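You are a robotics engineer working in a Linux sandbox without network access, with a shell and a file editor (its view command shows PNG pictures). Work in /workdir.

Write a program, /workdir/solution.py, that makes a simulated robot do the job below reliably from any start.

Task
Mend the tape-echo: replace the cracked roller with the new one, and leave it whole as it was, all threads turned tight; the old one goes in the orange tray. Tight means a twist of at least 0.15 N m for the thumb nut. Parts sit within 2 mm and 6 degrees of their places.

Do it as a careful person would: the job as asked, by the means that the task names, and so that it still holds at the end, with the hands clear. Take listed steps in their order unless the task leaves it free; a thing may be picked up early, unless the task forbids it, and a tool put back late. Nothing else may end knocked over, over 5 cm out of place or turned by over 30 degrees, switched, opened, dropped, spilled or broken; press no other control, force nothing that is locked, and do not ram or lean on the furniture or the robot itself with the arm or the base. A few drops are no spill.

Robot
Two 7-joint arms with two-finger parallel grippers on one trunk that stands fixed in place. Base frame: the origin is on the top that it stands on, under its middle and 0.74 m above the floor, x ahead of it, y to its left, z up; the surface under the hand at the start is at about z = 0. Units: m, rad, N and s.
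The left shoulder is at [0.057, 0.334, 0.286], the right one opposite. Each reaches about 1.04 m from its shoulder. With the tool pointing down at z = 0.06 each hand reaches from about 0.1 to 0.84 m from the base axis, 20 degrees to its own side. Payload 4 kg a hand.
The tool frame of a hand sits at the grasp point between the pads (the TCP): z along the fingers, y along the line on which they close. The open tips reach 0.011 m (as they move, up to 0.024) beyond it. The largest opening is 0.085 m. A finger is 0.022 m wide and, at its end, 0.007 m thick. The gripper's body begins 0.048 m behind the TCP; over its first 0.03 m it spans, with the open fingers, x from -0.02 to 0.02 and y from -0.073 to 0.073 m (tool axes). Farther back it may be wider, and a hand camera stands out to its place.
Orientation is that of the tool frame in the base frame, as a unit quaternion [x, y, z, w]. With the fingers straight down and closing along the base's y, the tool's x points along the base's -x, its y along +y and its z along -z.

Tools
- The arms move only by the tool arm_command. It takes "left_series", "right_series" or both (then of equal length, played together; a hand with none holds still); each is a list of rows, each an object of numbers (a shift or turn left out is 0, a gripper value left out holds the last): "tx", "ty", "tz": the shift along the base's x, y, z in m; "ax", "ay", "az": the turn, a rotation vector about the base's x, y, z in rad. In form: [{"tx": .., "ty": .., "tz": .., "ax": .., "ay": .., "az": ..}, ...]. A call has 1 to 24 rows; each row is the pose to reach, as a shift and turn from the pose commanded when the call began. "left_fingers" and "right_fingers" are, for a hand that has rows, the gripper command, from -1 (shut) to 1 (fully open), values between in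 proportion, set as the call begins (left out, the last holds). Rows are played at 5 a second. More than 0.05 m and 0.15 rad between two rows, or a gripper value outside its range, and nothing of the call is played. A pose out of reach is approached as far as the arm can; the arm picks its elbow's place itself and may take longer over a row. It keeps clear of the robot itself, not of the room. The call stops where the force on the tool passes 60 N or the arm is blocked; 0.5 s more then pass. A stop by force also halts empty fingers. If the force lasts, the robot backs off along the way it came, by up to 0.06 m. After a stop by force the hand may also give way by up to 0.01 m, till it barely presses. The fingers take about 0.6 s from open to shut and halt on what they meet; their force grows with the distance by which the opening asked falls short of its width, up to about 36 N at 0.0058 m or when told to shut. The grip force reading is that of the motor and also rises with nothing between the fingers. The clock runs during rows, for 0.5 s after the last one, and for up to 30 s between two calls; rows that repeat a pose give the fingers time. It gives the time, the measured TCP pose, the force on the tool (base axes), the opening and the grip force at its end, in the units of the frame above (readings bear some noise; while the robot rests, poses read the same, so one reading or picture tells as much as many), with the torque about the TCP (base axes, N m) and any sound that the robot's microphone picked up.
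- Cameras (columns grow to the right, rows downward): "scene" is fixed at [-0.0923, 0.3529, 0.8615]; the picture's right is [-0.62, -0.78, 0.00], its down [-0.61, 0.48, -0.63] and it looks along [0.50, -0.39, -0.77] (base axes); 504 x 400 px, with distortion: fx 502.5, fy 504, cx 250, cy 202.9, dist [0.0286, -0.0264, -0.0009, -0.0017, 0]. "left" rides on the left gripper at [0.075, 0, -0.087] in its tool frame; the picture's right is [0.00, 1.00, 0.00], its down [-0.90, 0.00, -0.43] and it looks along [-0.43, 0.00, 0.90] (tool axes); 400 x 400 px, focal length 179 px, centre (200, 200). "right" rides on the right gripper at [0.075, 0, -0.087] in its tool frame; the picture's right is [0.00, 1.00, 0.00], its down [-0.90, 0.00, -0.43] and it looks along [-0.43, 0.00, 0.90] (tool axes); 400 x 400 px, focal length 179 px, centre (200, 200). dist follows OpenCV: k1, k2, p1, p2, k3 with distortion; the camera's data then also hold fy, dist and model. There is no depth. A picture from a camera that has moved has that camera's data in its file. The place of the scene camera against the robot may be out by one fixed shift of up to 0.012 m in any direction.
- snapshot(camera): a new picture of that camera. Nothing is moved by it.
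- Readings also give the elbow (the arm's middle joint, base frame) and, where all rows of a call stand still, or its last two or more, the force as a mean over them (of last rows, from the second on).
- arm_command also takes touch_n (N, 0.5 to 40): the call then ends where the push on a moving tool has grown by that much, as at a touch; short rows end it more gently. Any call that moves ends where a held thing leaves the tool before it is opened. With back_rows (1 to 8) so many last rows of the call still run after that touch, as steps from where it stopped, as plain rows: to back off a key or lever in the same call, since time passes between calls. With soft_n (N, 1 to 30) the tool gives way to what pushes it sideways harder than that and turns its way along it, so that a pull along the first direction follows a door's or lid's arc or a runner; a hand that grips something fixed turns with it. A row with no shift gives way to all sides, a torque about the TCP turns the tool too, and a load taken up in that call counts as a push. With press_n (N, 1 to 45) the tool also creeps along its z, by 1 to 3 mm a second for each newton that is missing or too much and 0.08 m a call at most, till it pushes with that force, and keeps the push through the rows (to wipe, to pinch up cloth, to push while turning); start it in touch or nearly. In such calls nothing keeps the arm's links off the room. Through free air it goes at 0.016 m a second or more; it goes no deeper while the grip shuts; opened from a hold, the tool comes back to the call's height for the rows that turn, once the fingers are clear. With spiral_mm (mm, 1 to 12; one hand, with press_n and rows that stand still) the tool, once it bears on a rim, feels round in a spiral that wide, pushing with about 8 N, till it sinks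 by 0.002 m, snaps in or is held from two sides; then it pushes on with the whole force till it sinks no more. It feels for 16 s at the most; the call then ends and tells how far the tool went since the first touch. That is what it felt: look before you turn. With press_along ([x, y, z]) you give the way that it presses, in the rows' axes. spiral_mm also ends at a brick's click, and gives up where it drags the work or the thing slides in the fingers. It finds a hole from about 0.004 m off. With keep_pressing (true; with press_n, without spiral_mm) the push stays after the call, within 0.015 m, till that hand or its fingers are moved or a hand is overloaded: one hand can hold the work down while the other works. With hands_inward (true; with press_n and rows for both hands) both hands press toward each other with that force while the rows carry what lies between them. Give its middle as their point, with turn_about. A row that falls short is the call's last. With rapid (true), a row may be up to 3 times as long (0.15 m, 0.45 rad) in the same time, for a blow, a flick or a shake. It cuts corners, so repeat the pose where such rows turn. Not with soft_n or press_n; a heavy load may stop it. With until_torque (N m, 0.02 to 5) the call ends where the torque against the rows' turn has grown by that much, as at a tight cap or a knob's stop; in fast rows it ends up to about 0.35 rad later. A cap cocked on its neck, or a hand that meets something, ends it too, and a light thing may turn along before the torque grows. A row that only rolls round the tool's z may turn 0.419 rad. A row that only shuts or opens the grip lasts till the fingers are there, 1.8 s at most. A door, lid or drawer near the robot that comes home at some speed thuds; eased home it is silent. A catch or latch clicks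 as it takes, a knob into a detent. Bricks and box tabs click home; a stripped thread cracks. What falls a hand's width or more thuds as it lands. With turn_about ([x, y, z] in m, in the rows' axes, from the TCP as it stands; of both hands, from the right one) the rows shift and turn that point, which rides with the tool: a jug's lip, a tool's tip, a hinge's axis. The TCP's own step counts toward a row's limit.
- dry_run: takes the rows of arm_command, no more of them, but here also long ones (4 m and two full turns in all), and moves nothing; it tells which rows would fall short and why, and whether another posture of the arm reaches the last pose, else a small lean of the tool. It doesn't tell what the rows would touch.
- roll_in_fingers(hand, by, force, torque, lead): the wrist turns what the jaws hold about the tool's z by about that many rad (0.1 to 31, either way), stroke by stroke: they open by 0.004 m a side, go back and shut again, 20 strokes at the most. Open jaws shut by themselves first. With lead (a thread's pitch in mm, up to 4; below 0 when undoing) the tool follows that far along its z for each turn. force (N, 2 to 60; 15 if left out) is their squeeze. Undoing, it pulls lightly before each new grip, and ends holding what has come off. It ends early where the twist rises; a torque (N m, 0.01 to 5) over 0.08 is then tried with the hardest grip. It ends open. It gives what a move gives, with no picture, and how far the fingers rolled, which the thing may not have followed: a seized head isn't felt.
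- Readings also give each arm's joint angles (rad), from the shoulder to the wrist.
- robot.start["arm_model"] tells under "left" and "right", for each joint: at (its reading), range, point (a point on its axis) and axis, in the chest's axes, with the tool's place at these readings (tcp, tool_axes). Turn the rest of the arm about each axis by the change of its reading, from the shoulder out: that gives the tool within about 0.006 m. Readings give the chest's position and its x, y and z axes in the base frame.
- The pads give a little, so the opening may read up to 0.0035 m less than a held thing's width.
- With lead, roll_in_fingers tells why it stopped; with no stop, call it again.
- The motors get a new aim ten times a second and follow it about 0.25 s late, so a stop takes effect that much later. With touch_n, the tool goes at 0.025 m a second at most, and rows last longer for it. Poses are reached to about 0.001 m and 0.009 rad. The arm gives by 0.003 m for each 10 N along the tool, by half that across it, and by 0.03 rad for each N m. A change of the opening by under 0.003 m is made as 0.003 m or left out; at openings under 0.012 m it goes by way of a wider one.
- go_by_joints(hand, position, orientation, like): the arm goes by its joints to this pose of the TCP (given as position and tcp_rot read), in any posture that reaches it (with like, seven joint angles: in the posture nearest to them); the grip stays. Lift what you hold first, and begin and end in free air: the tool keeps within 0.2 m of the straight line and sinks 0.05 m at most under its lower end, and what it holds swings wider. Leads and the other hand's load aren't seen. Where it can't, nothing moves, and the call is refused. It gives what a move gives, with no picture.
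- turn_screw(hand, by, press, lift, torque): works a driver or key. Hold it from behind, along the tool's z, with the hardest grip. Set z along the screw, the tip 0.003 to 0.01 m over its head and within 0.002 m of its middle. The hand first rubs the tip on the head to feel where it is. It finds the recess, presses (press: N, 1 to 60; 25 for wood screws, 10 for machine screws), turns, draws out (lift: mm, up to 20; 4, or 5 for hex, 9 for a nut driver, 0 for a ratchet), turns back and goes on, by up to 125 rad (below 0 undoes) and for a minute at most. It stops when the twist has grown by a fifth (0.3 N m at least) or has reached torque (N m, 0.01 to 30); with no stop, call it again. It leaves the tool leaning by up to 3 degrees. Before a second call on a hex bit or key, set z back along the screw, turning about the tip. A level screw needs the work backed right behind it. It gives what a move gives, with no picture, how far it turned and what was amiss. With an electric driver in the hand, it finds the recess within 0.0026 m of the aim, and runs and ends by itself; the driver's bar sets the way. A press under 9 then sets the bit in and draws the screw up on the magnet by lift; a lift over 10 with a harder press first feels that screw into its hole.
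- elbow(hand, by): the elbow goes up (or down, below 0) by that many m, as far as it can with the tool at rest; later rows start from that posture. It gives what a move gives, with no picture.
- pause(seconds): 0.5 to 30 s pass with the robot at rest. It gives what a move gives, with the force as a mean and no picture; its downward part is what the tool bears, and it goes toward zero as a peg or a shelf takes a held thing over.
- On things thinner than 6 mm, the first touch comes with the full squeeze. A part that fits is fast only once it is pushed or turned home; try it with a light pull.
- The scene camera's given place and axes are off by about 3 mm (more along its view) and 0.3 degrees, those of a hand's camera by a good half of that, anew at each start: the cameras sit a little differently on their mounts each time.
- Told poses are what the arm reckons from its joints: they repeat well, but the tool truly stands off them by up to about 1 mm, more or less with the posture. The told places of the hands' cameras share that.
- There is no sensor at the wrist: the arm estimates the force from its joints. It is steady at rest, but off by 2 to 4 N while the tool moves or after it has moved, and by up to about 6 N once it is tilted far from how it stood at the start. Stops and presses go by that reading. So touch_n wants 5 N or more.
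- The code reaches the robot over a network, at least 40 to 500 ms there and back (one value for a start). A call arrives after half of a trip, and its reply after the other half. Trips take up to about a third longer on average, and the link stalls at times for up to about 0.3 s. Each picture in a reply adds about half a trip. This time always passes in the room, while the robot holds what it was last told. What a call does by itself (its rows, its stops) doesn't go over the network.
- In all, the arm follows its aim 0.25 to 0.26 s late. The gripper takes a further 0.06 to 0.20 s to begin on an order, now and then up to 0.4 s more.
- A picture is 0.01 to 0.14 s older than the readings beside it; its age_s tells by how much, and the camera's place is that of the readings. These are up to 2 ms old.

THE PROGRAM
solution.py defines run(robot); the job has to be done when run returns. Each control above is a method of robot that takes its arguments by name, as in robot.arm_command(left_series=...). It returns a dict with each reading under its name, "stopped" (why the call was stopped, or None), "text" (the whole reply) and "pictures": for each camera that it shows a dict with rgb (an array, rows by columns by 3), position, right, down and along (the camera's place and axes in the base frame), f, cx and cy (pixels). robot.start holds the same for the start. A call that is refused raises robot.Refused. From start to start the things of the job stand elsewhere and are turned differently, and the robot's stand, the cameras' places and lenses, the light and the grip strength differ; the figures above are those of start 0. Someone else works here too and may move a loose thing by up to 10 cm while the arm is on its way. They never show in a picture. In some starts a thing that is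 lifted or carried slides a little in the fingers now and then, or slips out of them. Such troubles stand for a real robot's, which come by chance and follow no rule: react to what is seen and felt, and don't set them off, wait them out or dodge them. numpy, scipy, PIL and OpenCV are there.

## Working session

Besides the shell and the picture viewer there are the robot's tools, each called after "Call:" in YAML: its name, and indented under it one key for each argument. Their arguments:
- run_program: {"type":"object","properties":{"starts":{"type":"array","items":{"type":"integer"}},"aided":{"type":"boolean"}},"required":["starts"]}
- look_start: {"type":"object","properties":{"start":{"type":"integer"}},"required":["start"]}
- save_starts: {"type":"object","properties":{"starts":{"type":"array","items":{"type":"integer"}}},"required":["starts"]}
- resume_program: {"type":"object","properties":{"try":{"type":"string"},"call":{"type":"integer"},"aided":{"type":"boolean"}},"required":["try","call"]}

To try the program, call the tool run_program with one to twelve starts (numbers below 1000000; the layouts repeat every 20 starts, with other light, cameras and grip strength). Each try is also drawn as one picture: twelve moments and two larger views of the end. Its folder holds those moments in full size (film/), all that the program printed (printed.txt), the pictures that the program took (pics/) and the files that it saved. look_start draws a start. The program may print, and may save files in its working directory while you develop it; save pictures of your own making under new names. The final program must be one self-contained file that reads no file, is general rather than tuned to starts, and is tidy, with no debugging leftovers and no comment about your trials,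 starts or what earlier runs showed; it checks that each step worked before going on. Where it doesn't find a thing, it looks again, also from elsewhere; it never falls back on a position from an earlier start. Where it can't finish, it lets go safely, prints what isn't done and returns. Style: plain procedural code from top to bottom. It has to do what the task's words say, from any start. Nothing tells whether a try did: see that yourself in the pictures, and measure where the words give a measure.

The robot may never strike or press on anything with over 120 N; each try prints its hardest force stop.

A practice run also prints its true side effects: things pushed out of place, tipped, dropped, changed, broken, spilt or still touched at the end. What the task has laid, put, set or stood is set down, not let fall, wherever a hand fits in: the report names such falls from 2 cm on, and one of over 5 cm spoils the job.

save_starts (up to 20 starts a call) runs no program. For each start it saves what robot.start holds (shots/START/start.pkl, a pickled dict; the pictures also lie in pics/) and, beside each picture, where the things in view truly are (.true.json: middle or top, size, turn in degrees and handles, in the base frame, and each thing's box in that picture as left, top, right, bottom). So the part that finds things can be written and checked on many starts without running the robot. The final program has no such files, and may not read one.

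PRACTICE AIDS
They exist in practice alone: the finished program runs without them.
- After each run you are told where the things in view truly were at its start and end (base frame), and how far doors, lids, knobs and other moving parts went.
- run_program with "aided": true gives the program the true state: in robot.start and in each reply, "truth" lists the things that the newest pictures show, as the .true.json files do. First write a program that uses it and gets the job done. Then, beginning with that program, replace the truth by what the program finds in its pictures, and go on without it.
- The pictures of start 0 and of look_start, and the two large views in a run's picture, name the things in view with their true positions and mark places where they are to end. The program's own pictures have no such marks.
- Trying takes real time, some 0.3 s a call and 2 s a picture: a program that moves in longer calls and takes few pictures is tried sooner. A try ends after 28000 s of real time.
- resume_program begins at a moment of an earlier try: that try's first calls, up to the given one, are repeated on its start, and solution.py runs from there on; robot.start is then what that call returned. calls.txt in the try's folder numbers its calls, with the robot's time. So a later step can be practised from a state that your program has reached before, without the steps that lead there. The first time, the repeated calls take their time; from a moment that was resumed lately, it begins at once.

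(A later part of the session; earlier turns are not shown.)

```bash
cd /workdir; cat > lib.py <<'E'
import numpy as np, cv2, pickle, json, time
from scipy.spatial.transform import Rotation as Rot

DOWN = Rot.from_quat([0, 1, 0, 0])
SIDE = {'left': 1, 'right': -1}
S = {'aim': {}, 'k': 0}

def keep(r):
    S['n'] = S.get('n', 0) + 1
    S.setdefault('t0', r['clock'])
    if S['n'] > S.get('maxn', 150) or r['clock'] - S['t0'] > S.get('maxt', 300): raise SystemExit('budget')
    S['last'] = r
    if 'truth' in r: S['truth'] = r['truth']
    return r

def begin(robot):
    S['robot'] = robot
    keep(robot.start)
    for h in SIDE: sync(h)

def pos(h): return np.array(S['last'][h + '_position'], float)
def rot(h): return Rot.from_quat(S['last'][h + '_tcp_rot'])
def gap(h): return S['last'][h + '_finger_gap']
def q7(h): return S['last'][h + '_joint angles'][6]
def yaw(h):
    x = rot(h).apply([-1, 0, 0])
    a = np.arctan2(x[1], x[0])
    guess = SIDE[h] * (2.0 - q7(h))
    return a + 2 * np.pi * np.round((guess - a) / (2 * np.pi))
def tilt(h): return (rot(h) * DOWN.inv() * Rot.from_rotvec([0, 0, -yaw(h)])).as_rotvec()
def sync(h): S['aim'][h] = np.r_[pos(h), yaw(h)]
def g(w): return float(np.clip(w / 0.085 * 2 - 1, -1, 1))

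def brief(h, tag=''):
    r = S['last']
    print(f"[{r['clock']:.1f} {time.time()%10000:.0f}] {tag} {h[0]} p={np.round(pos(h),4).tolist()} e={np.round((pos(h)-S['aim'][h][:3])*1000,1).tolist()} yaw={np.degrees(yaw(h)):.1f}/{np.degrees(S['aim'][h][3]):.1f} t={np.round(np.degrees(tilt(h)[:2]),1).tolist()} q7={q7(h)} el={np.round(r[h+'_elbow'],2).tolist()} F={r[h+'_force']} Mz={r[h+'_moment'][2]} gap={gap(h)} ff={r[h+'_finger_force']}", end=' ')
    skip = ('left_', 'right_', 'chest', 'clock', 'left joints', 'right joints')
    print([l for l in r['text'].split('\n') if not l.startswith(skip)] or '')

def series(h, ways, step, turn, wait=0, hold=0):
    a = S['aim'][h]; prev = a; out = [np.zeros(4)] * wait
    for w in ways:
        w = np.array(w, float); d = w - prev
        n = max(1, int(np.ceil(max(np.linalg.norm(d[:3]) / step, abs(d[3]) / turn))))
        out += [prev + d * (i + 1) / n - a for i in range(n)]
        prev = w
    out += [out[-1]] * hold
    return [dict(tx=float(r[0]), ty=float(r[1]), tz=float(r[2]), az=float(r[3])) for r in out], prev

def go(h, *ways, fingers=None, step=0.045, turn=0.14, wait=0, hold=0, tag='', **kw):
    if kw.get('rapid'): turn = 0.41
    rows, end = series(h, ways, step, turn, wait, hold)
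    assert len(rows) <= 24, len(rows)
    a = {h + '_series': rows}
    if fingers is not None: a[h + '_fingers'] = fingers
    r = keep(S['robot'].arm_command(**a, **kw))
    S['aim'][h] = end
    brief(h, tag)
    if r['stopped'] or 'press_n' in kw or 'soft_n' in kw: sync(h)
    elif 'out of reach' in r['text']: raise SystemExit('fell short')
    return r

def by(h, dx=0, dy=0, dz=0, da=0): return S['aim'][h] + [dx, dy, dz, da]

def snap(cam, name=''):
    r = S['robot'].snapshot(camera=cam)
    if 'truth' in r: S['truth'] = r['truth']
    p = r['pictures'][cam]
    S['k'] += 1
    pickle.dump((p, r.get('truth'), {k: v for k, v in S['last'].items() if k not in ('pictures',)}), open(f"s{S['k']:03d}_{cam}_{name}.pkl", 'wb'))
    return p

def things(name): return [t for t in S['truth'] if t['name'] == name]
def tr(*names):
    for t in S['truth']:
        if any(n in t['name'] for n in names): print('   T', t['name'], t.get('centre'), t.get('yaw'), t.get('tilt'), t.get('size'), t.get('foot_top_z'))
E
cat > mock.py <<'E'
import sys, pickle, json, os, numpy as np, importlib.util, tempfile
from scipy.spatial.transform import Rotation as Rot
class Refused(Exception): pass
class Mock:
    Refused = Refused
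    def __init__(s, k):
        s.start = pickle.load(open(f'/workdir/shots/{k}/start.pkl', 'rb'))
        s.start['truth'] = json.load(open(f'/workdir/shots/{k}/pics/000_scene.true.json'))['things']
        s.st = dict(s.start); s.st['text'] = ''; s.n = 0
    def arm_command(s, **kw):
        s.n += 1; s.st = dict(s.st); n = 0
        for h, sg in (('left', 1), ('right', -1)):
            rows = kw.get(h + '_series')
            if not rows: continue
            n = len(rows); assert 1 <= n <= 24
            A = np.array([[0] * 6] + [[r.get(k, 0) for k in ('tx', 'ty', 'tz', 'ax', 'ay', 'az')] for r in rows]); D = np.diff(A, axis=0)
            m = 3 if kw.get('rapid') else 1
            for d in D:
                assert np.linalg.norm(d[:3]) <= 0.05 * m, d
                assert np.linalg.norm(d[3:]) <= 0.15 * m or (np.linalg.norm(d[:5]) < 0.001 and abs(d[5]) <= 0.419), d
            p = np.array(s.st[h + '_position']) + A[-1, :3]; s.st[h + '_position'] = list(p)
            d = np.linalg.norm(p + [0, 0, 0.31] - np.array([0.057, 0.334 * sg, 0.286]))
            if not 0.265 < d < 0.71: print('!!!! REACH', h, p, d)
            s.st[h + '_tcp_rot'] = list((Rot.from_rotvec(A[-1, 3:]) * Rot.from_quat(s.st[h + '_tcp_rot'])).as_quat())
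            q = list(s.st[h + '_joint angles']); q[6] = round(q[6] - sg * A[-1, 5], 3); s.st[h + '_joint angles'] = q
            if h + '_fingers' in kw: s.st[h + '_finger_gap'] = max(0.0235, (kw[h + '_fingers'] + 1) / 2 * 0.085)
        s.st['clock'] += 0.7 + 0.2 * n
        return s.st
    def snapshot(s, camera): return dict(pictures=s.start['pictures'], truth=s.start['truth'], stopped=None, text='')
    def __getattr__(s, k): return lambda **kw: s.st
spec = importlib.util.spec_from_file_location('sol', '/workdir/solution.py'); m = importlib.util.module_from_spec(spec); spec.loader.exec_module(m)
os.chdir(tempfile.mkdtemp())
r = Mock(int(sys.argv[1])); m.run(r); print('calls', r.n, 'clock', r.st['clock'])
E
cat > e4.py <<'E'
def undo_nut(h, n, spot, views):
    s = SIDE[h]
    go(h, [*n, 0.165, 0], fingers=1, rapid=True, tag='over nut'); snap(h, 'nut')
    if views:
        for a in (1.57, 3.14, 4.5):
            go(h, [*n, 0.15, s * a], rapid=True, tag='view'); snap(h, 'nut')
    y0 = yaw(h) + s * q7(h)          # yaw at q7 = 0
    lo, hi = y0 - 2.8, y0 + 2.8
    go(h, [*n, 0.15, lo], fingers=g(0.034), rapid=True, tag='wind')
    go(h, [*n, 0.124, lo], tag='down')
    for k in range(10):
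        z = S['aim'][h][2]
        if k < 5:
            go(h, [*n, z + 0.0009, hi], fingers=-1, wait=2, turn=0.41, tag='undo')
        else:
            go(h, [*n, z + 0.0009, hi], [*n, z + 0.005, hi], fingers=-1, wait=2, turn=0.41, tag='undo+pull')
            snap(h, 'pull'); tr('nut')
            if S['aim'][h][2] - pos(h)[2] < 0.0015 or k > 7: break
            go(h, [*n, z + 0.0009, hi], tag='unpull')
        go(h, [*n, z + 0.0009, lo], fingers=g(0.034), wait=2, turn=0.41, tag='back')
    go(h, [*n, 0.15, hi], [*n, 0.15, 0], rapid=True, tag='lift'); snap(h, 'held'); tr('nut')
    go(h, [*spot, 0.15, 0], [*spot, 0.042, 0], tag='carry')
    go(h, [*spot, 0.03, 0], step=0.004, touch_n=5, tag='set'); snap(h, 'set'); tr('nut')
    go(h, [*spot, 0.07, 0], fingers=g(0.05), wait=3, tag='free'); snap(h, 'lying'); tr('nut')
    go(h, [*spot, 0.165, 0], fingers=1)

def run(robot):
    begin(robot)
    ex, ey = things('tape echo')[0]['centre'][:2]
    h, o = ('left', 'right') if ey > 0 else ('right', 'left')
    s = SIDE[h]
    go('left', [0.33, 0.17, 0.32, 0]); go('right', [0.33, -0.17, 0.32, 0])
    snap('left', 'over'); snap('right', 'over')
    go(o, [0.38, -s * 0.52, 0.36, -s * 0.6], tag='park')
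    go(h, [ex + 0.02, ey, 0.22, 0]); snap(h, 'echo')
    undo_nut(h, (ex - 0.012, ey + s * 0.082), (ex - 0.06, ey - s * 0.255), True)
    undo_nut(h, (ex - 0.012, ey - s * 0.082), (ex + 0.0, ey - s * 0.255), False)
    c = (ex - 0.012, ey)
    go(h, [*c, 0.165, s * np.pi / 2], rapid=True, fingers=g(0.075)); snap(h, 'cover')
    go(h, [*c, 0.098, s * np.pi / 2]); snap(h, 'cover')
    go(h, by(h), fingers=-1, hold=2); snap(h, 'cover'); tr('cover')
    go(h, by(h, dz=0.012), by(h, dz=0.06), step=0.012); snap(h, 'coverheld'); tr('cover')
    spot = (ex - 0.05, ey - s * 0.18)
    go(h, [*spot, 0.158, 0]); snap(h, 'coverheld'); tr('cover')
    go(h, [*spot, 0.056, 0])
    go(h, [*spot, 0.042, 0], step=0.004, touch_n=5, tag='set')
    go(h, [*spot, 0.16, 0], fingers=g(0.075), wait=3, tag='free'); snap(h, 'coverlying'); tr('cover')
    go(h, [ex + 0.02, ey, 0.22, 0], fingers=1); snap(h, 'inside'); tr('')
    for p in [(ex - 0.01, ey - 0.045, 0.13, 0), (ex - 0.01, ey - 0.045, 0.13, s * 1.57), (ex - 0.01, ey - 0.045, 0.13, s * 3.14)]:
        go(h, p, rapid=True); snap(h, 'inside')
    tr('')
    go(h, [ex - 0.01, ey - 0.045, 0.15, 0], rapid=True)
E
cat lib.py e4.py > solution.py; python3 mock.py 0 | grep -v '^   T' | cut -c1-150 | tail -30; python3 mock.py 8 | grep -e '!!!' -e calls
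```

```text
[77.8 1230] undo l p=[0.263, -0.062, 0.1249] e=[0.0, -0.0, 0.0] yaw=310.1/310.1 t=[-0.1, -0.1] q7=-2.8 el=[0.2, 0.44, 0.67] F=[0.0, 0.0, 0.0] Mz=0.0 g
[81.7 1230] back l p=[0.263, -0.062, 0.1249] e=[0.0, -0.0, 0.0] yaw=-10.7/-10.7 t=[-0.0, -0.1] q7=2.8 el=[0.2, 0.44, 0.67] F=[0.0, 0.0, 0.0] Mz=0.0 ga
[85.6 1230] undo l p=[0.263, -0.062, 0.1258] e=[0.0, -0.0, 0.0] yaw=310.1/310.1 t=[-0.1, -0.1] q7=-2.8 el=[0.2, 0.44, 0.67] F=[0.0, 0.0, 0.0] Mz=0.0 g
[89.5 1230] back l p=[0.263, -0.062, 0.1258] e=[0.0, -0.0, 0.0] yaw=-10.7/-10.7 t=[-0.0, -0.1] q7=2.8 el=[0.2, 0.44, 0.67] F=[0.0, 0.0, 0.0] Mz=0.0 ga
[93.4 1230] undo l p=[0.263, -0.062, 0.1267] e=[0.0, -0.0, 0.0] yaw=310.1/310.1 t=[-0.1, -0.1] q7=-2.8 el=[0.2, 0.44, 0.67] F=[0.0, 0.0, 0.0] Mz=0.0 g
[97.3 1230] back l p=[0.263, -0.062, 0.1267] e=[0.0, -0.0, 0.0] yaw=-10.7/-10.7 t=[-0.0, -0.1] q7=2.8 el=[0.2, 0.44, 0.67] F=[0.0, 0.0, 0.0] Mz=0.0 ga
[101.2 1230] undo l p=[0.263, -0.062, 0.1276] e=[0.0, -0.0, 0.0] yaw=310.1/310.1 t=[-0.1, -0.1] q7=-2.8 el=[0.2, 0.44, 0.67] F=[0.0, 0.0, 0.0] Mz=0.0 
[105.1 1230] back l p=[0.263, -0.062, 0.1276] e=[0.0, -0.0, 0.0] yaw=-10.7/-10.7 t=[-0.0, -0.1] q7=2.8 el=[0.2, 0.44, 0.67] F=[0.0, 0.0, 0.0] Mz=0.0 g
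[109.0 1230] undo l p=[0.263, -0.062, 0.1285] e=[0.0, -0.0, 0.0] yaw=310.1/310.1 t=[-0.1, -0.1] q7=-2.8 el=[0.2, 0.44, 0.67] F=[0.0, 0.0, 0.0] Mz=0.0 
[112.9 1230] back l p=[0.263, -0.062, 0.1285] e=[0.0, -0.0, 0.0] yaw=-10.7/-10.7 t=[-0.0, -0.1] q7=2.8 el=[0.2, 0.44, 0.67] F=[0.0, 0.0, 0.0] Mz=0.0 g
[117.0 1230] undo+pull l p=[0.263, -0.062, 0.1335] e=[0.0, -0.0, 0.0] yaw=310.1/310.1 t=[-0.1, -0.1] q7=-2.8 el=[0.2, 0.44, 0.67] F=[0.0, 0.0, 0.0] Mz
[120.7 1230] lift l p=[0.263, -0.062, 0.15] e=[0.0, -0.0, 0.0] yaw=-0.0/0.0 t=[-0.0, -0.1] q7=2.613 el=[0.2, 0.44, 0.67] F=[0.0, 0.0, 0.0] Mz=0.0 gap=
[122.8 1230] carry l p=[0.275, -0.235, 0.042] e=[0.0, -0.0, 0.0] yaw=-0.0/0.0 t=[-0.0, -0.1] q7=2.613 el=[0.2, 0.44, 0.67] F=[0.0, 0.0, 0.0] Mz=0.0 ga
[124.3 1230] set l p=[0.275, -0.235, 0.03] e=[0.0, -0.0, 0.0] yaw=-0.0/0.0 t=[-0.0, -0.1] q7=2.613 el=[0.2, 0.44, 0.67] F=[0.0, 0.0, 0.0] Mz=0.0 gap=0
[125.8 1230] free l p=[0.275, -0.235, 0.07] e=[0.0, -0.0, 0.0] yaw=-0.0/0.0 t=[-0.0, -0.1] q7=2.613 el=[0.2, 0.44, 0.67] F=[0.0, 0.0, 0.0] Mz=0.0 gap=
[127.1 1230]  l p=[0.275, -0.235, 0.165] e=[0.0, -0.0, 0.0] yaw=-0.0/0.0 t=[-0.0, -0.1] q7=2.613 el=[0.2, 0.44, 0.67] F=[0.0, 0.0, 0.0] Mz=0.0 gap=0.0
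[129.0 1230]  l p=[0.263, 0.02, 0.165] e=[0.0, -0.0, 0.0] yaw=90.0/90.0 t=[0.1, -0.0] q7=1.042 el=[0.2, 0.44, 0.67] F=[0.0, 0.0, 0.0] Mz=0.0 gap=0.075
[130.1 1230]  l p=[0.263, 0.02, 0.098] e=[0.0, -0.0, 0.0] yaw=90.0/90.0 t=[0.1, -0.0] q7=1.042 el=[0.2, 0.44, 0.67] F=[0.0, 0.0, 0.0] Mz=0.0 gap=0.075
[131.4 1230]  l p=[0.263, 0.02, 0.098] e=[0.0, -0.0, 0.0] yaw=90.0/90.0 t=[0.1, -0.0] q7=1.042 el=[0.2, 0.44, 0.67] F=[0.0, 0.0, 0.0] Mz=0.0 gap=0.023
[133.1 1230]  l p=[0.263, 0.02, 0.158] e=[0.0, -0.0, 0.0] yaw=90.0/90.0 t=[0.1, -0.0] q7=1.042 el=[0.2, 0.44, 0.67] F=[0.0, 0.0, 0.0] Mz=0.0 gap=0.023
[136.2 1230]  l p=[0.225, -0.16, 0.158] e=[0.0, -0.0, 0.0] yaw=-0.0/0.0 t=[-0.0, -0.1] q7=2.613 el=[0.2, 0.44, 0.67] F=[0.0, 0.0, 0.0] Mz=0.0 gap=0.02
[137.5 1230]  l p=[0.225, -0.16, 0.056] e=[0.0, -0.0, 0.0] yaw=-0.0/0.0 t=[-0.0, -0.1] q7=2.613 el=[0.2, 0.44, 0.67] F=[0.0, 0.0, 0.0] Mz=0.0 gap=0.02
[139.0 1230] set l p=[0.225, -0.16, 0.042] e=[0.0, -0.0, 0.0] yaw=-0.0/0.0 t=[-0.0, -0.1] q7=2.613 el=[0.2, 0.44, 0.67] F=[0.0, 0.0, 0.0] Mz=0.0 gap=0
[140.9 1230] free l p=[0.225, -0.16, 0.16] e=[0.0, -0.0, 0.0] yaw=-0.0/0.0 t=[-0.0, -0.1] q7=2.613 el=[0.2, 0.44, 0.67] F=[0.0, 0.0, 0.0] Mz=0.0 gap=0
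[142.6 1230]  l p=[0.295, 0.02, 0.22] e=[0.0, -0.0, 0.0] yaw=-0.0/0.0 t=[-0.0, -0.1] q7=2.613 el=[0.2, 0.44, 0.67] F=[0.0, 0.0, 0.0] Mz=0.0 gap=0.085 
[143.9 1230]  l p=[0.265, -0.025, 0.13] e=[0.0, -0.0, 0.0] yaw=-0.0/0.0 t=[-0.0, -0.1] q7=2.613 el=[0.2, 0.44, 0.67] F=[0.0, 0.0, 0.0] Mz=0.0 gap=0.08
[145.4 1230]  l p=[0.265, -0.025, 0.13] e=[0.0, -0.0, 0.0] yaw=90.0/90.0 t=[0.1, -0.0] q7=1.043 el=[0.2, 0.44, 0.67] F=[0.0, 0.0, 0.0] Mz=0.0 gap=0.08
[146.9 1230]  l p=[0.265, -0.025, 0.13] e=[0.0, -0.0, 0.0] yaw=179.9/179.9 t=[0.0, 0.1] q7=-0.527 el=[0.2, 0.44, 0.67] F=[0.0, 0.0, 0.0] Mz=0.0 gap=0.
[149.2 1230]  l p=[0.265, -0.025, 0.15] e=[0.0, -0.0, 0.0] yaw=-0.0/0.0 t=[-0.0, -0.1] q7=2.613 el=[0.2, 0.44, 0.67] F=[0.0, 0.0, 0.0] Mz=0.0 gap=0.08
calls 58 clock 149.20000000000007
calls 58 clock 144.60000000000005
```

```bash
cd /workdir; python3 - <<'E'
s=open('lib.py').read()
s=s.replace("""    r = keep(S['robot'].arm_command(**a, **kw))
""","""    try:
        r = keep(S['robot'].arm_command(**a, **kw))
    except S['robot'].Refused as e:
        print('REFUSED', e)
        r = keep(S['robot'].arm_command(**a, **kw, rapid=True))
""")
open('lib.py','w').write(s)
E
cat lib.py e4.py > solution.py; python3 mock.py 8 | grep -e '!!!' -e calls
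```

```text
calls 58 clock 144.60000000000005
```

Call:
run_program:
  starts: [0,8]
  aided: true

```text
start 0: the program ran to its end; ended at 219 s after 92 calls; force stops 0; side effects: none; picture: runs/006_start0/film.png
truly, at the start (base frame, m): new roller middle [0.368, 0.181, 0.015], turned -14.0 degrees; head cover middle [0.263, 0.02, 0.079], turned -90.0 degrees; thumb nut middle [0.263, 0.102, 0.105], turned -90.0 degrees; thumb nut middle [0.263, -0.062, 0.105], turned -90.0 degrees; orange tray top [0.37, -0.205, 0.013], turned -90.0 degrees; leaflet middle [0.554, -0.048, 0.133], turned -88.0 degrees; echo blend knob middle [0.334, -0.05, 0.067], turned to 0.0 degrees (shut -135.0, open 135.0); scrap tray middle [0.37, -0.205, 0.021], turned -90.0 degrees; echo speed knob middle [0.334, 0.02, 0.067], turned to 0.0 degrees (shut -135.0, open 135.0); echo repeats knob middle [0.334, 0.09, 0.067], turned to 0.0 degrees (shut -135.0, open 135.0); tape echo middle [0.275, 0.02, 0.06], turned -90.0 degrees; green parts board middle [0.285, 0.02, 0.005], turned -90.0 degrees; drum key middle [0.779, 0.349, 0.066], turned -70.0 degrees; drum tension gauge middle [0.81, 0.21, 0.112], turned -90.0 degrees
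truly, at the end (base frame, m): new roller middle [0.368, 0.181, 0.015], turned -14.0 degrees; brass spacer middle [0.256, -0.025, 0.079], turned -90.0 degrees; head cover middle [0.225, -0.16, 0.028], turned -180.0 degrees; spindle cap middle [0.256, -0.025, 0.087], turned -90.0 degrees; thumb nut middle [0.213, -0.235, 0.016], turned 2.0 degrees; thumb nut middle [0.275, -0.235, 0.016], turned 121.0 degrees; cracked roller middle [0.256, -0.025, 0.07], turned -90.0 degrees; orange tray top [0.37, -0.205, 0.013], turned -90.0 degrees; echo blend knob middle [0.334, -0.05, 0.067], turned to 0.0 degrees (shut -135.0, open 135.0); echo speed knob middle [0.333, 0.02, 0.067], turned to 0.0 degrees (shut -135.0, open 135.0); tape echo middle [0.274, 0.02, 0.06], turned -90.0 degrees; green parts board middle [0.285, 0.02, 0.005], turned -90.0 degrees; echo repeats knob middle [0.333, 0.09, 0.067], turned to 0.0 degrees (shut -135.0, open 135.0); scrap tray middle [0.37, -0.205, 0.021], turned -90.0 degrees; leaflet middle [0.554, -0.048, 0.133], turned -88.0 degrees
truly, parts that move: echo blend knob turns from -135 (shut) to 135 (open) degrees: 0 at the start, 0 to 0 on the way, 0 at the end; echo speed knob turns from -135 (shut) to 135 (open) degrees: 0 at the start, 0 to 0 on the way, 0 at the end; echo repeats knob turns from -135 (shut) to 135 (open) degrees: 0 at the start, 0 to 0 on the way, 0 at the end
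.024, 0.014] [0.009, 0.023]
   T cracked roller [0.256, -0.025, 0.07] -90.0 0 [0.028, 0.028, 0.012] [0.064, 0.076]
   T orange tray None -90.0 None [0.08, 0.07] None
   T echo speed knob [0.333, 0.02, 0.067] None None None None
   T echo repeats knob [0.333, 0.09, 0.067] None None None None
   T echo blend knob [0.334, -0.05, 0.067] None None None None
   T tape echo [0.274, 0.02, 0.06] -90.0 0 [0.26, 0.17, 0.101] [0.009, 0.11]
   T green parts board [0.285, 0.02, 0.005] -90.0 0 [0.58, 0.29, 0.009] [0.0, 0.009]
   T leaflet [0.554, -0.048, 0.133] -88.0 0 [0.42, 0.193, 0.265] [0.0, 0.265]
   T scrap tray [0.37, -0.205, 0.021] -90.0 0 [0.09, 0.08, 0.024] [0.009, 0.033]
[211.6 1921]  l p=[0.2642, -0.0245, 0.1295] e=[-0.8, 0.5, -0.5] yaw=0.2/0.0 t=[0.3, -0.1] q7=1.354 el=[0.33, 0.24, 0.6] F=[-0.1, 1.1, -0.2] Mz=-0.02 gap=0.0851 ff=0.1 
[213.6 1924]  l p=[0.2649, -0.0252, 0.1305] e=[-0.1, -0.2, 0.5] yaw=90.0/90.0 t=[0.2, -0.0] q7=0.572 el=[0.15, 0.16, 0.66] F=[0.2, 0.8, 2.1] Mz=0.18 gap=0.0851 ff=0.0 
[215.5 1928]  l p=[0.2641, -0.0248, 0.1298] e=[-0.9, 0.2, -0.2] yaw=179.9/179.9 t=[-0.2, 0.0] q7=-0.213 el=[-0.01, 0.04, 0.58] F=[-0.5, -0.1, 0.6] Mz=-0.04 gap=0.0851 ff=0.0 
   T new roller [0.368, 0.181, 0.015] -14.0 0 [0.028, 0.028, 0.012] [0.009, 0.021]
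   T brass spacer [0.256, -0.025, 0.079] -90.0 0 [0.019, 0.019, 0.006] [0.076, 0.082]
   T head cover [0.225, -0.16, 0.028] -180.0 0 [0.192, 0.056, 0.038] [0.009, 0.047]
   T spindle cap [0.256, -0.025, 0.087] -90.0 0 [0.016, 0.016, 0.01] [0.082, 0.092]
   T thumb nut [0.213, -0.235, 0.016] 2.0 0 [0.024, 0.024, 0.014] [0.009, 0.023]
   T thumb nut [0.275, -0.235, 0.016] 121.0 0 [0.024, 0.024, 0.014] [0.009, 0.023]
   T cracked roller [0.256, -0.025, 0.07] -90.0 0 [0.028, 0.028, 0.012] [0.064, 0.076]
   T orange tray None -90.0 None [0.08, 0.07] None
   T echo blend knob [0.334, -0.05, 0.067] None None None None
   T echo speed knob [0.333, 0.02, 0.067] None None None None
   T tape echo [0.274, 0.02, 0.06] -90.0 0 [0.26, 0.17, 0.101] [0.009, 0.11]
   T green parts board [0.285, 0.02, 0.005] -90.0 0 [0.58, 0.29, 0.009] [0.0, 0.009]
   T echo repeats knob [0.333, 0.09, 0.067] None None None None
   T scrap tray [0.37, -0.205, 0.021] -90.0 0 [0.09, 0.08, 0.024] [0.009, 0.033]
   T leaflet [0.554, -0.048, 0.133] -88.0 0 [0.42, 0.193, 0.265] [0.0, 0.265]
[219.1 1934]  l p=[0.2644, -0.024, 0.1502] e=[-0.6, 1.0, 0.2] yaw=0.0/0.0 t=[0.2, 0.0] q7=1.401 el=[0.32, 0.25, 0.61] F=[1.7, 1.0, -0.8] Mz=0.03 gap=0.0851 ff=0.0

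start 8: the program crashed; ended at 100 s after 36 calls; force stops 0; side effects: echo nut1 is still touched; picture: runs/006_start8/film.png
truly, at the start (base frame, m): new roller middle [0.414, 0.06, 0.015], turned -91.0 degrees; head cover middle [0.263, -0.08, 0.079], turned -90.0 degrees; thumb nut middle [0.263, 0.002, 0.105], turned -90.0 degrees; thumb nut middle [0.263, -0.162, 0.105], turned -90.0 degrees; orange tray top [0.37, -0.305, 0.013], turned -90.0 degrees; scrap tray middle [0.37, -0.305, 0.021], turned -90.0 degrees; echo blend knob middle [0.334, -0.15, 0.067], turned to 0.0 degrees (shut -135.0, open 135.0); echo repeats knob middle [0.334, -0.01, 0.067], turned to 0.0 degrees (shut -135.0, open 135.0); leaflet middle [0.553, -0.104, 0.133], turned -88.0 degrees; echo speed knob middle [0.334, -0.08, 0.067], turned to 0.0 degrees (shut -135.0, open 135.0); tape echo middle [0.275, -0.08, 0.06], turned -90.0 degrees; green parts board middle [0.285, -0.08, 0.005], turned -90.0 degrees
truly, at the end (base frame, m): new roller middle [0.414, 0.06, 0.015], turned -91.0 degrees; head cover middle [0.263, -0.08, 0.079], turned -90.0 degrees; thumb nut middle [0.263, 0.002, 0.105], turned -90.0 degrees; thumb nut middle [0.25, -0.074, 0.131], turned -33.0 degrees; orange tray top [0.37, -0.305, 0.013], turned -90.0 degrees; tape echo middle [0.275, -0.08, 0.06], turned -90.0 degrees; echo speed knob middle [0.334, -0.08, 0.067], turned to 0.0 degrees (shut -135.0, open 135.0); echo repeats knob middle [0.334, -0.01, 0.067], turned to 0.0 degrees (shut -135.0, open 135.0); echo blend knob middle [0.334, -0.15, 0.067], turned to 0.0 degrees (shut -135.0, open 135.0); green parts board middle [0.285, -0.08, 0.005], turned -90.0 degrees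; scrap tray middle [0.37, -0.305, 0.021], turned -90.0 degrees; leaflet middle [0.553, -0.104, 0.133], turned -88.0 degrees
truly, parts that move: echo blend knob turns from -135 (shut) to 135 (open) degrees: 0 at the start, 0 to 0 on the way, 0 at the end; echo repeats knob turns from -135 (shut) to 135 (open) degrees: 0 at the start, 0 to 0 on the way, 0 at the end; echo speed knob turns from -135 (shut) to 135 (open) degrees: 0 at the start, 0 to 0 on the way, 0 at the end
.2] q7=-2.995 el=[0.17, -0.33, 0.69] F=[-1.2, -0.3, -1.6] Mz=-0.15 gap=0.0335 ff=0.0 
[60.3 1503] undo r p=[0.2629, -0.1621, 0.1279] e=[-0.1, -0.1, 0.3] yaw=29.1/28.9 t=[-0.0, 0.1] q7=1.377 el=[0.47, -0.4, 0.38] F=[-0.8, -0.8, -0.5] Mz=0.0 gap=0.0236 ff=34.1 
[66.0 1512] back r p=[0.2632, -0.1616, 0.1281] e=[0.2, 0.4, 0.5] yaw=-292.2/-291.9 t=[-0.2, -0.1] q7=-3.0 el=[0.17, -0.32, 0.69] F=[-0.3, 1.0, -1.7] Mz=-0.1 gap=0.0335 ff=0.1 
[71.9 1538] undo r p=[0.2628, -0.1623, 0.1277] e=[-0.2, -0.3, -0.8] yaw=28.8/28.9 t=[0.0, -0.1] q7=1.367 el=[0.46, -0.39, 0.38] F=[0.5, 0.0, -0.1] Mz=-0.04 gap=0.0232 ff=34.2 
[77.8 1547] back r p=[0.2634, -0.1616, 0.1281] e=[0.4, 0.4, -0.4] yaw=-292.3/-291.9 t=[0.1, -0.3] q7=-2.988 el=[0.17, -0.32, 0.69] F=[-0.8, 1.1, 0.7] Mz=0.0 gap=0.0341 ff=0.0 
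[84.0 1572] undo+pull r p=[0.2635, -0.1618, 0.129] e=[0.5, 0.2, -4.5] yaw=29.0/28.9 t=[0.1, -0.2] q7=1.389 el=[0.46, -0.4, 0.39] F=[-0.9, 1.2, -12.3] Mz=0.01 gap=0.0236 ff=35.3 
   T thumb nut [0.263, 0.002, 0.105] -90.0 0 [0.024, 0.024, 0.014] [0.098, 0.112]
   T thumb nut [0.263, -0.162, 0.11] 35.0 0 [0.024, 0.024, 0.014] [0.103, 0.117]
[84.9 1577] unpull r p=[0.2635, -0.1618, 0.129] e=[0.5, 0.2, -0.4] yaw=28.8/28.9 t=[0.2, -0.2] q7=1.405 el=[0.46, -0.4, 0.4] F=[-2.0, 0.4, 0.0] Mz=0.0 gap=0.0236 ff=34.4 
[90.8 1585] back r p=[0.2628, -0.1615, 0.1294] e=[-0.2, 0.5, -0.0] yaw=-292.2/-291.9 t=[-0.0, -0.2] q7=-2.962 el=[0.17, -0.32, 0.69] F=[-0.3, -0.6, -0.6] Mz=-0.04 gap=0.0344 ff=0.1 
[96.7 1608] undo+pull r p=[0.2633, -0.1616, 0.134] e=[0.3, 0.4, -0.4] yaw=29.1/28.9 t=[0.1, -0.2] q7=1.375 el=[0.46, -0.39, 0.38] F=[-0.6, -0.8, -1.7] Mz=0.0 gap=0.0239 ff=34.7 
   T thumb nut [0.263, 0.002, 0.105] -90.0 0 [0.024, 0.024, 0.014] [0.098, 0.112]
   T thumb nut [0.263, -0.162, 0.115] -4.0 0 [0.024, 0.024, 0.014] [0.108, 0.122]
[98.0 1612] lift r p=[0.2632, -0.1624, 0.1496] e=[0.2, -0.4, -0.4] yaw=-0.1/0.0 t=[0.0, 0.0] q7=1.176 el=[0.38, -0.44, 0.53] F=[-0.8, 0.5, -0.9] Mz=-0.07 gap=0.0239 ff=35.3 
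   T thumb nut [0.263, 0.002, 0.105] -90.0 0 [0.024, 0.024, 0.014] [0.098, 0.112]
   T thumb nut [0.263, -0.162, 0.131] -33.0 0 [0.024, 0.024, 0.014] [0.123, 0.138]
[99.7 1616] carry r p=[0.2509, -0.0737, 0.1498] e=[35.9, -248.7, 107.8] yaw=0.1/0.0 t=[0.0, 0.0] q7=1.229 el=[0.35, -0.34, 0.59] F=[-0.5, 0.1, 1.5] Mz=-0.03 gap=0.0239 ff=34.5 ['right hand out of reach, approached as far as the arm can: row 3 (row 3: joint 1 at its end (1 is at the shoulder); short by 0.039 m and 0.0 rad)']
fell short
```

```bash
cd /workdir; ls runs
```

```text
002_start0
003_start0
004_start0
005_start0
006_start0
006_start8
```

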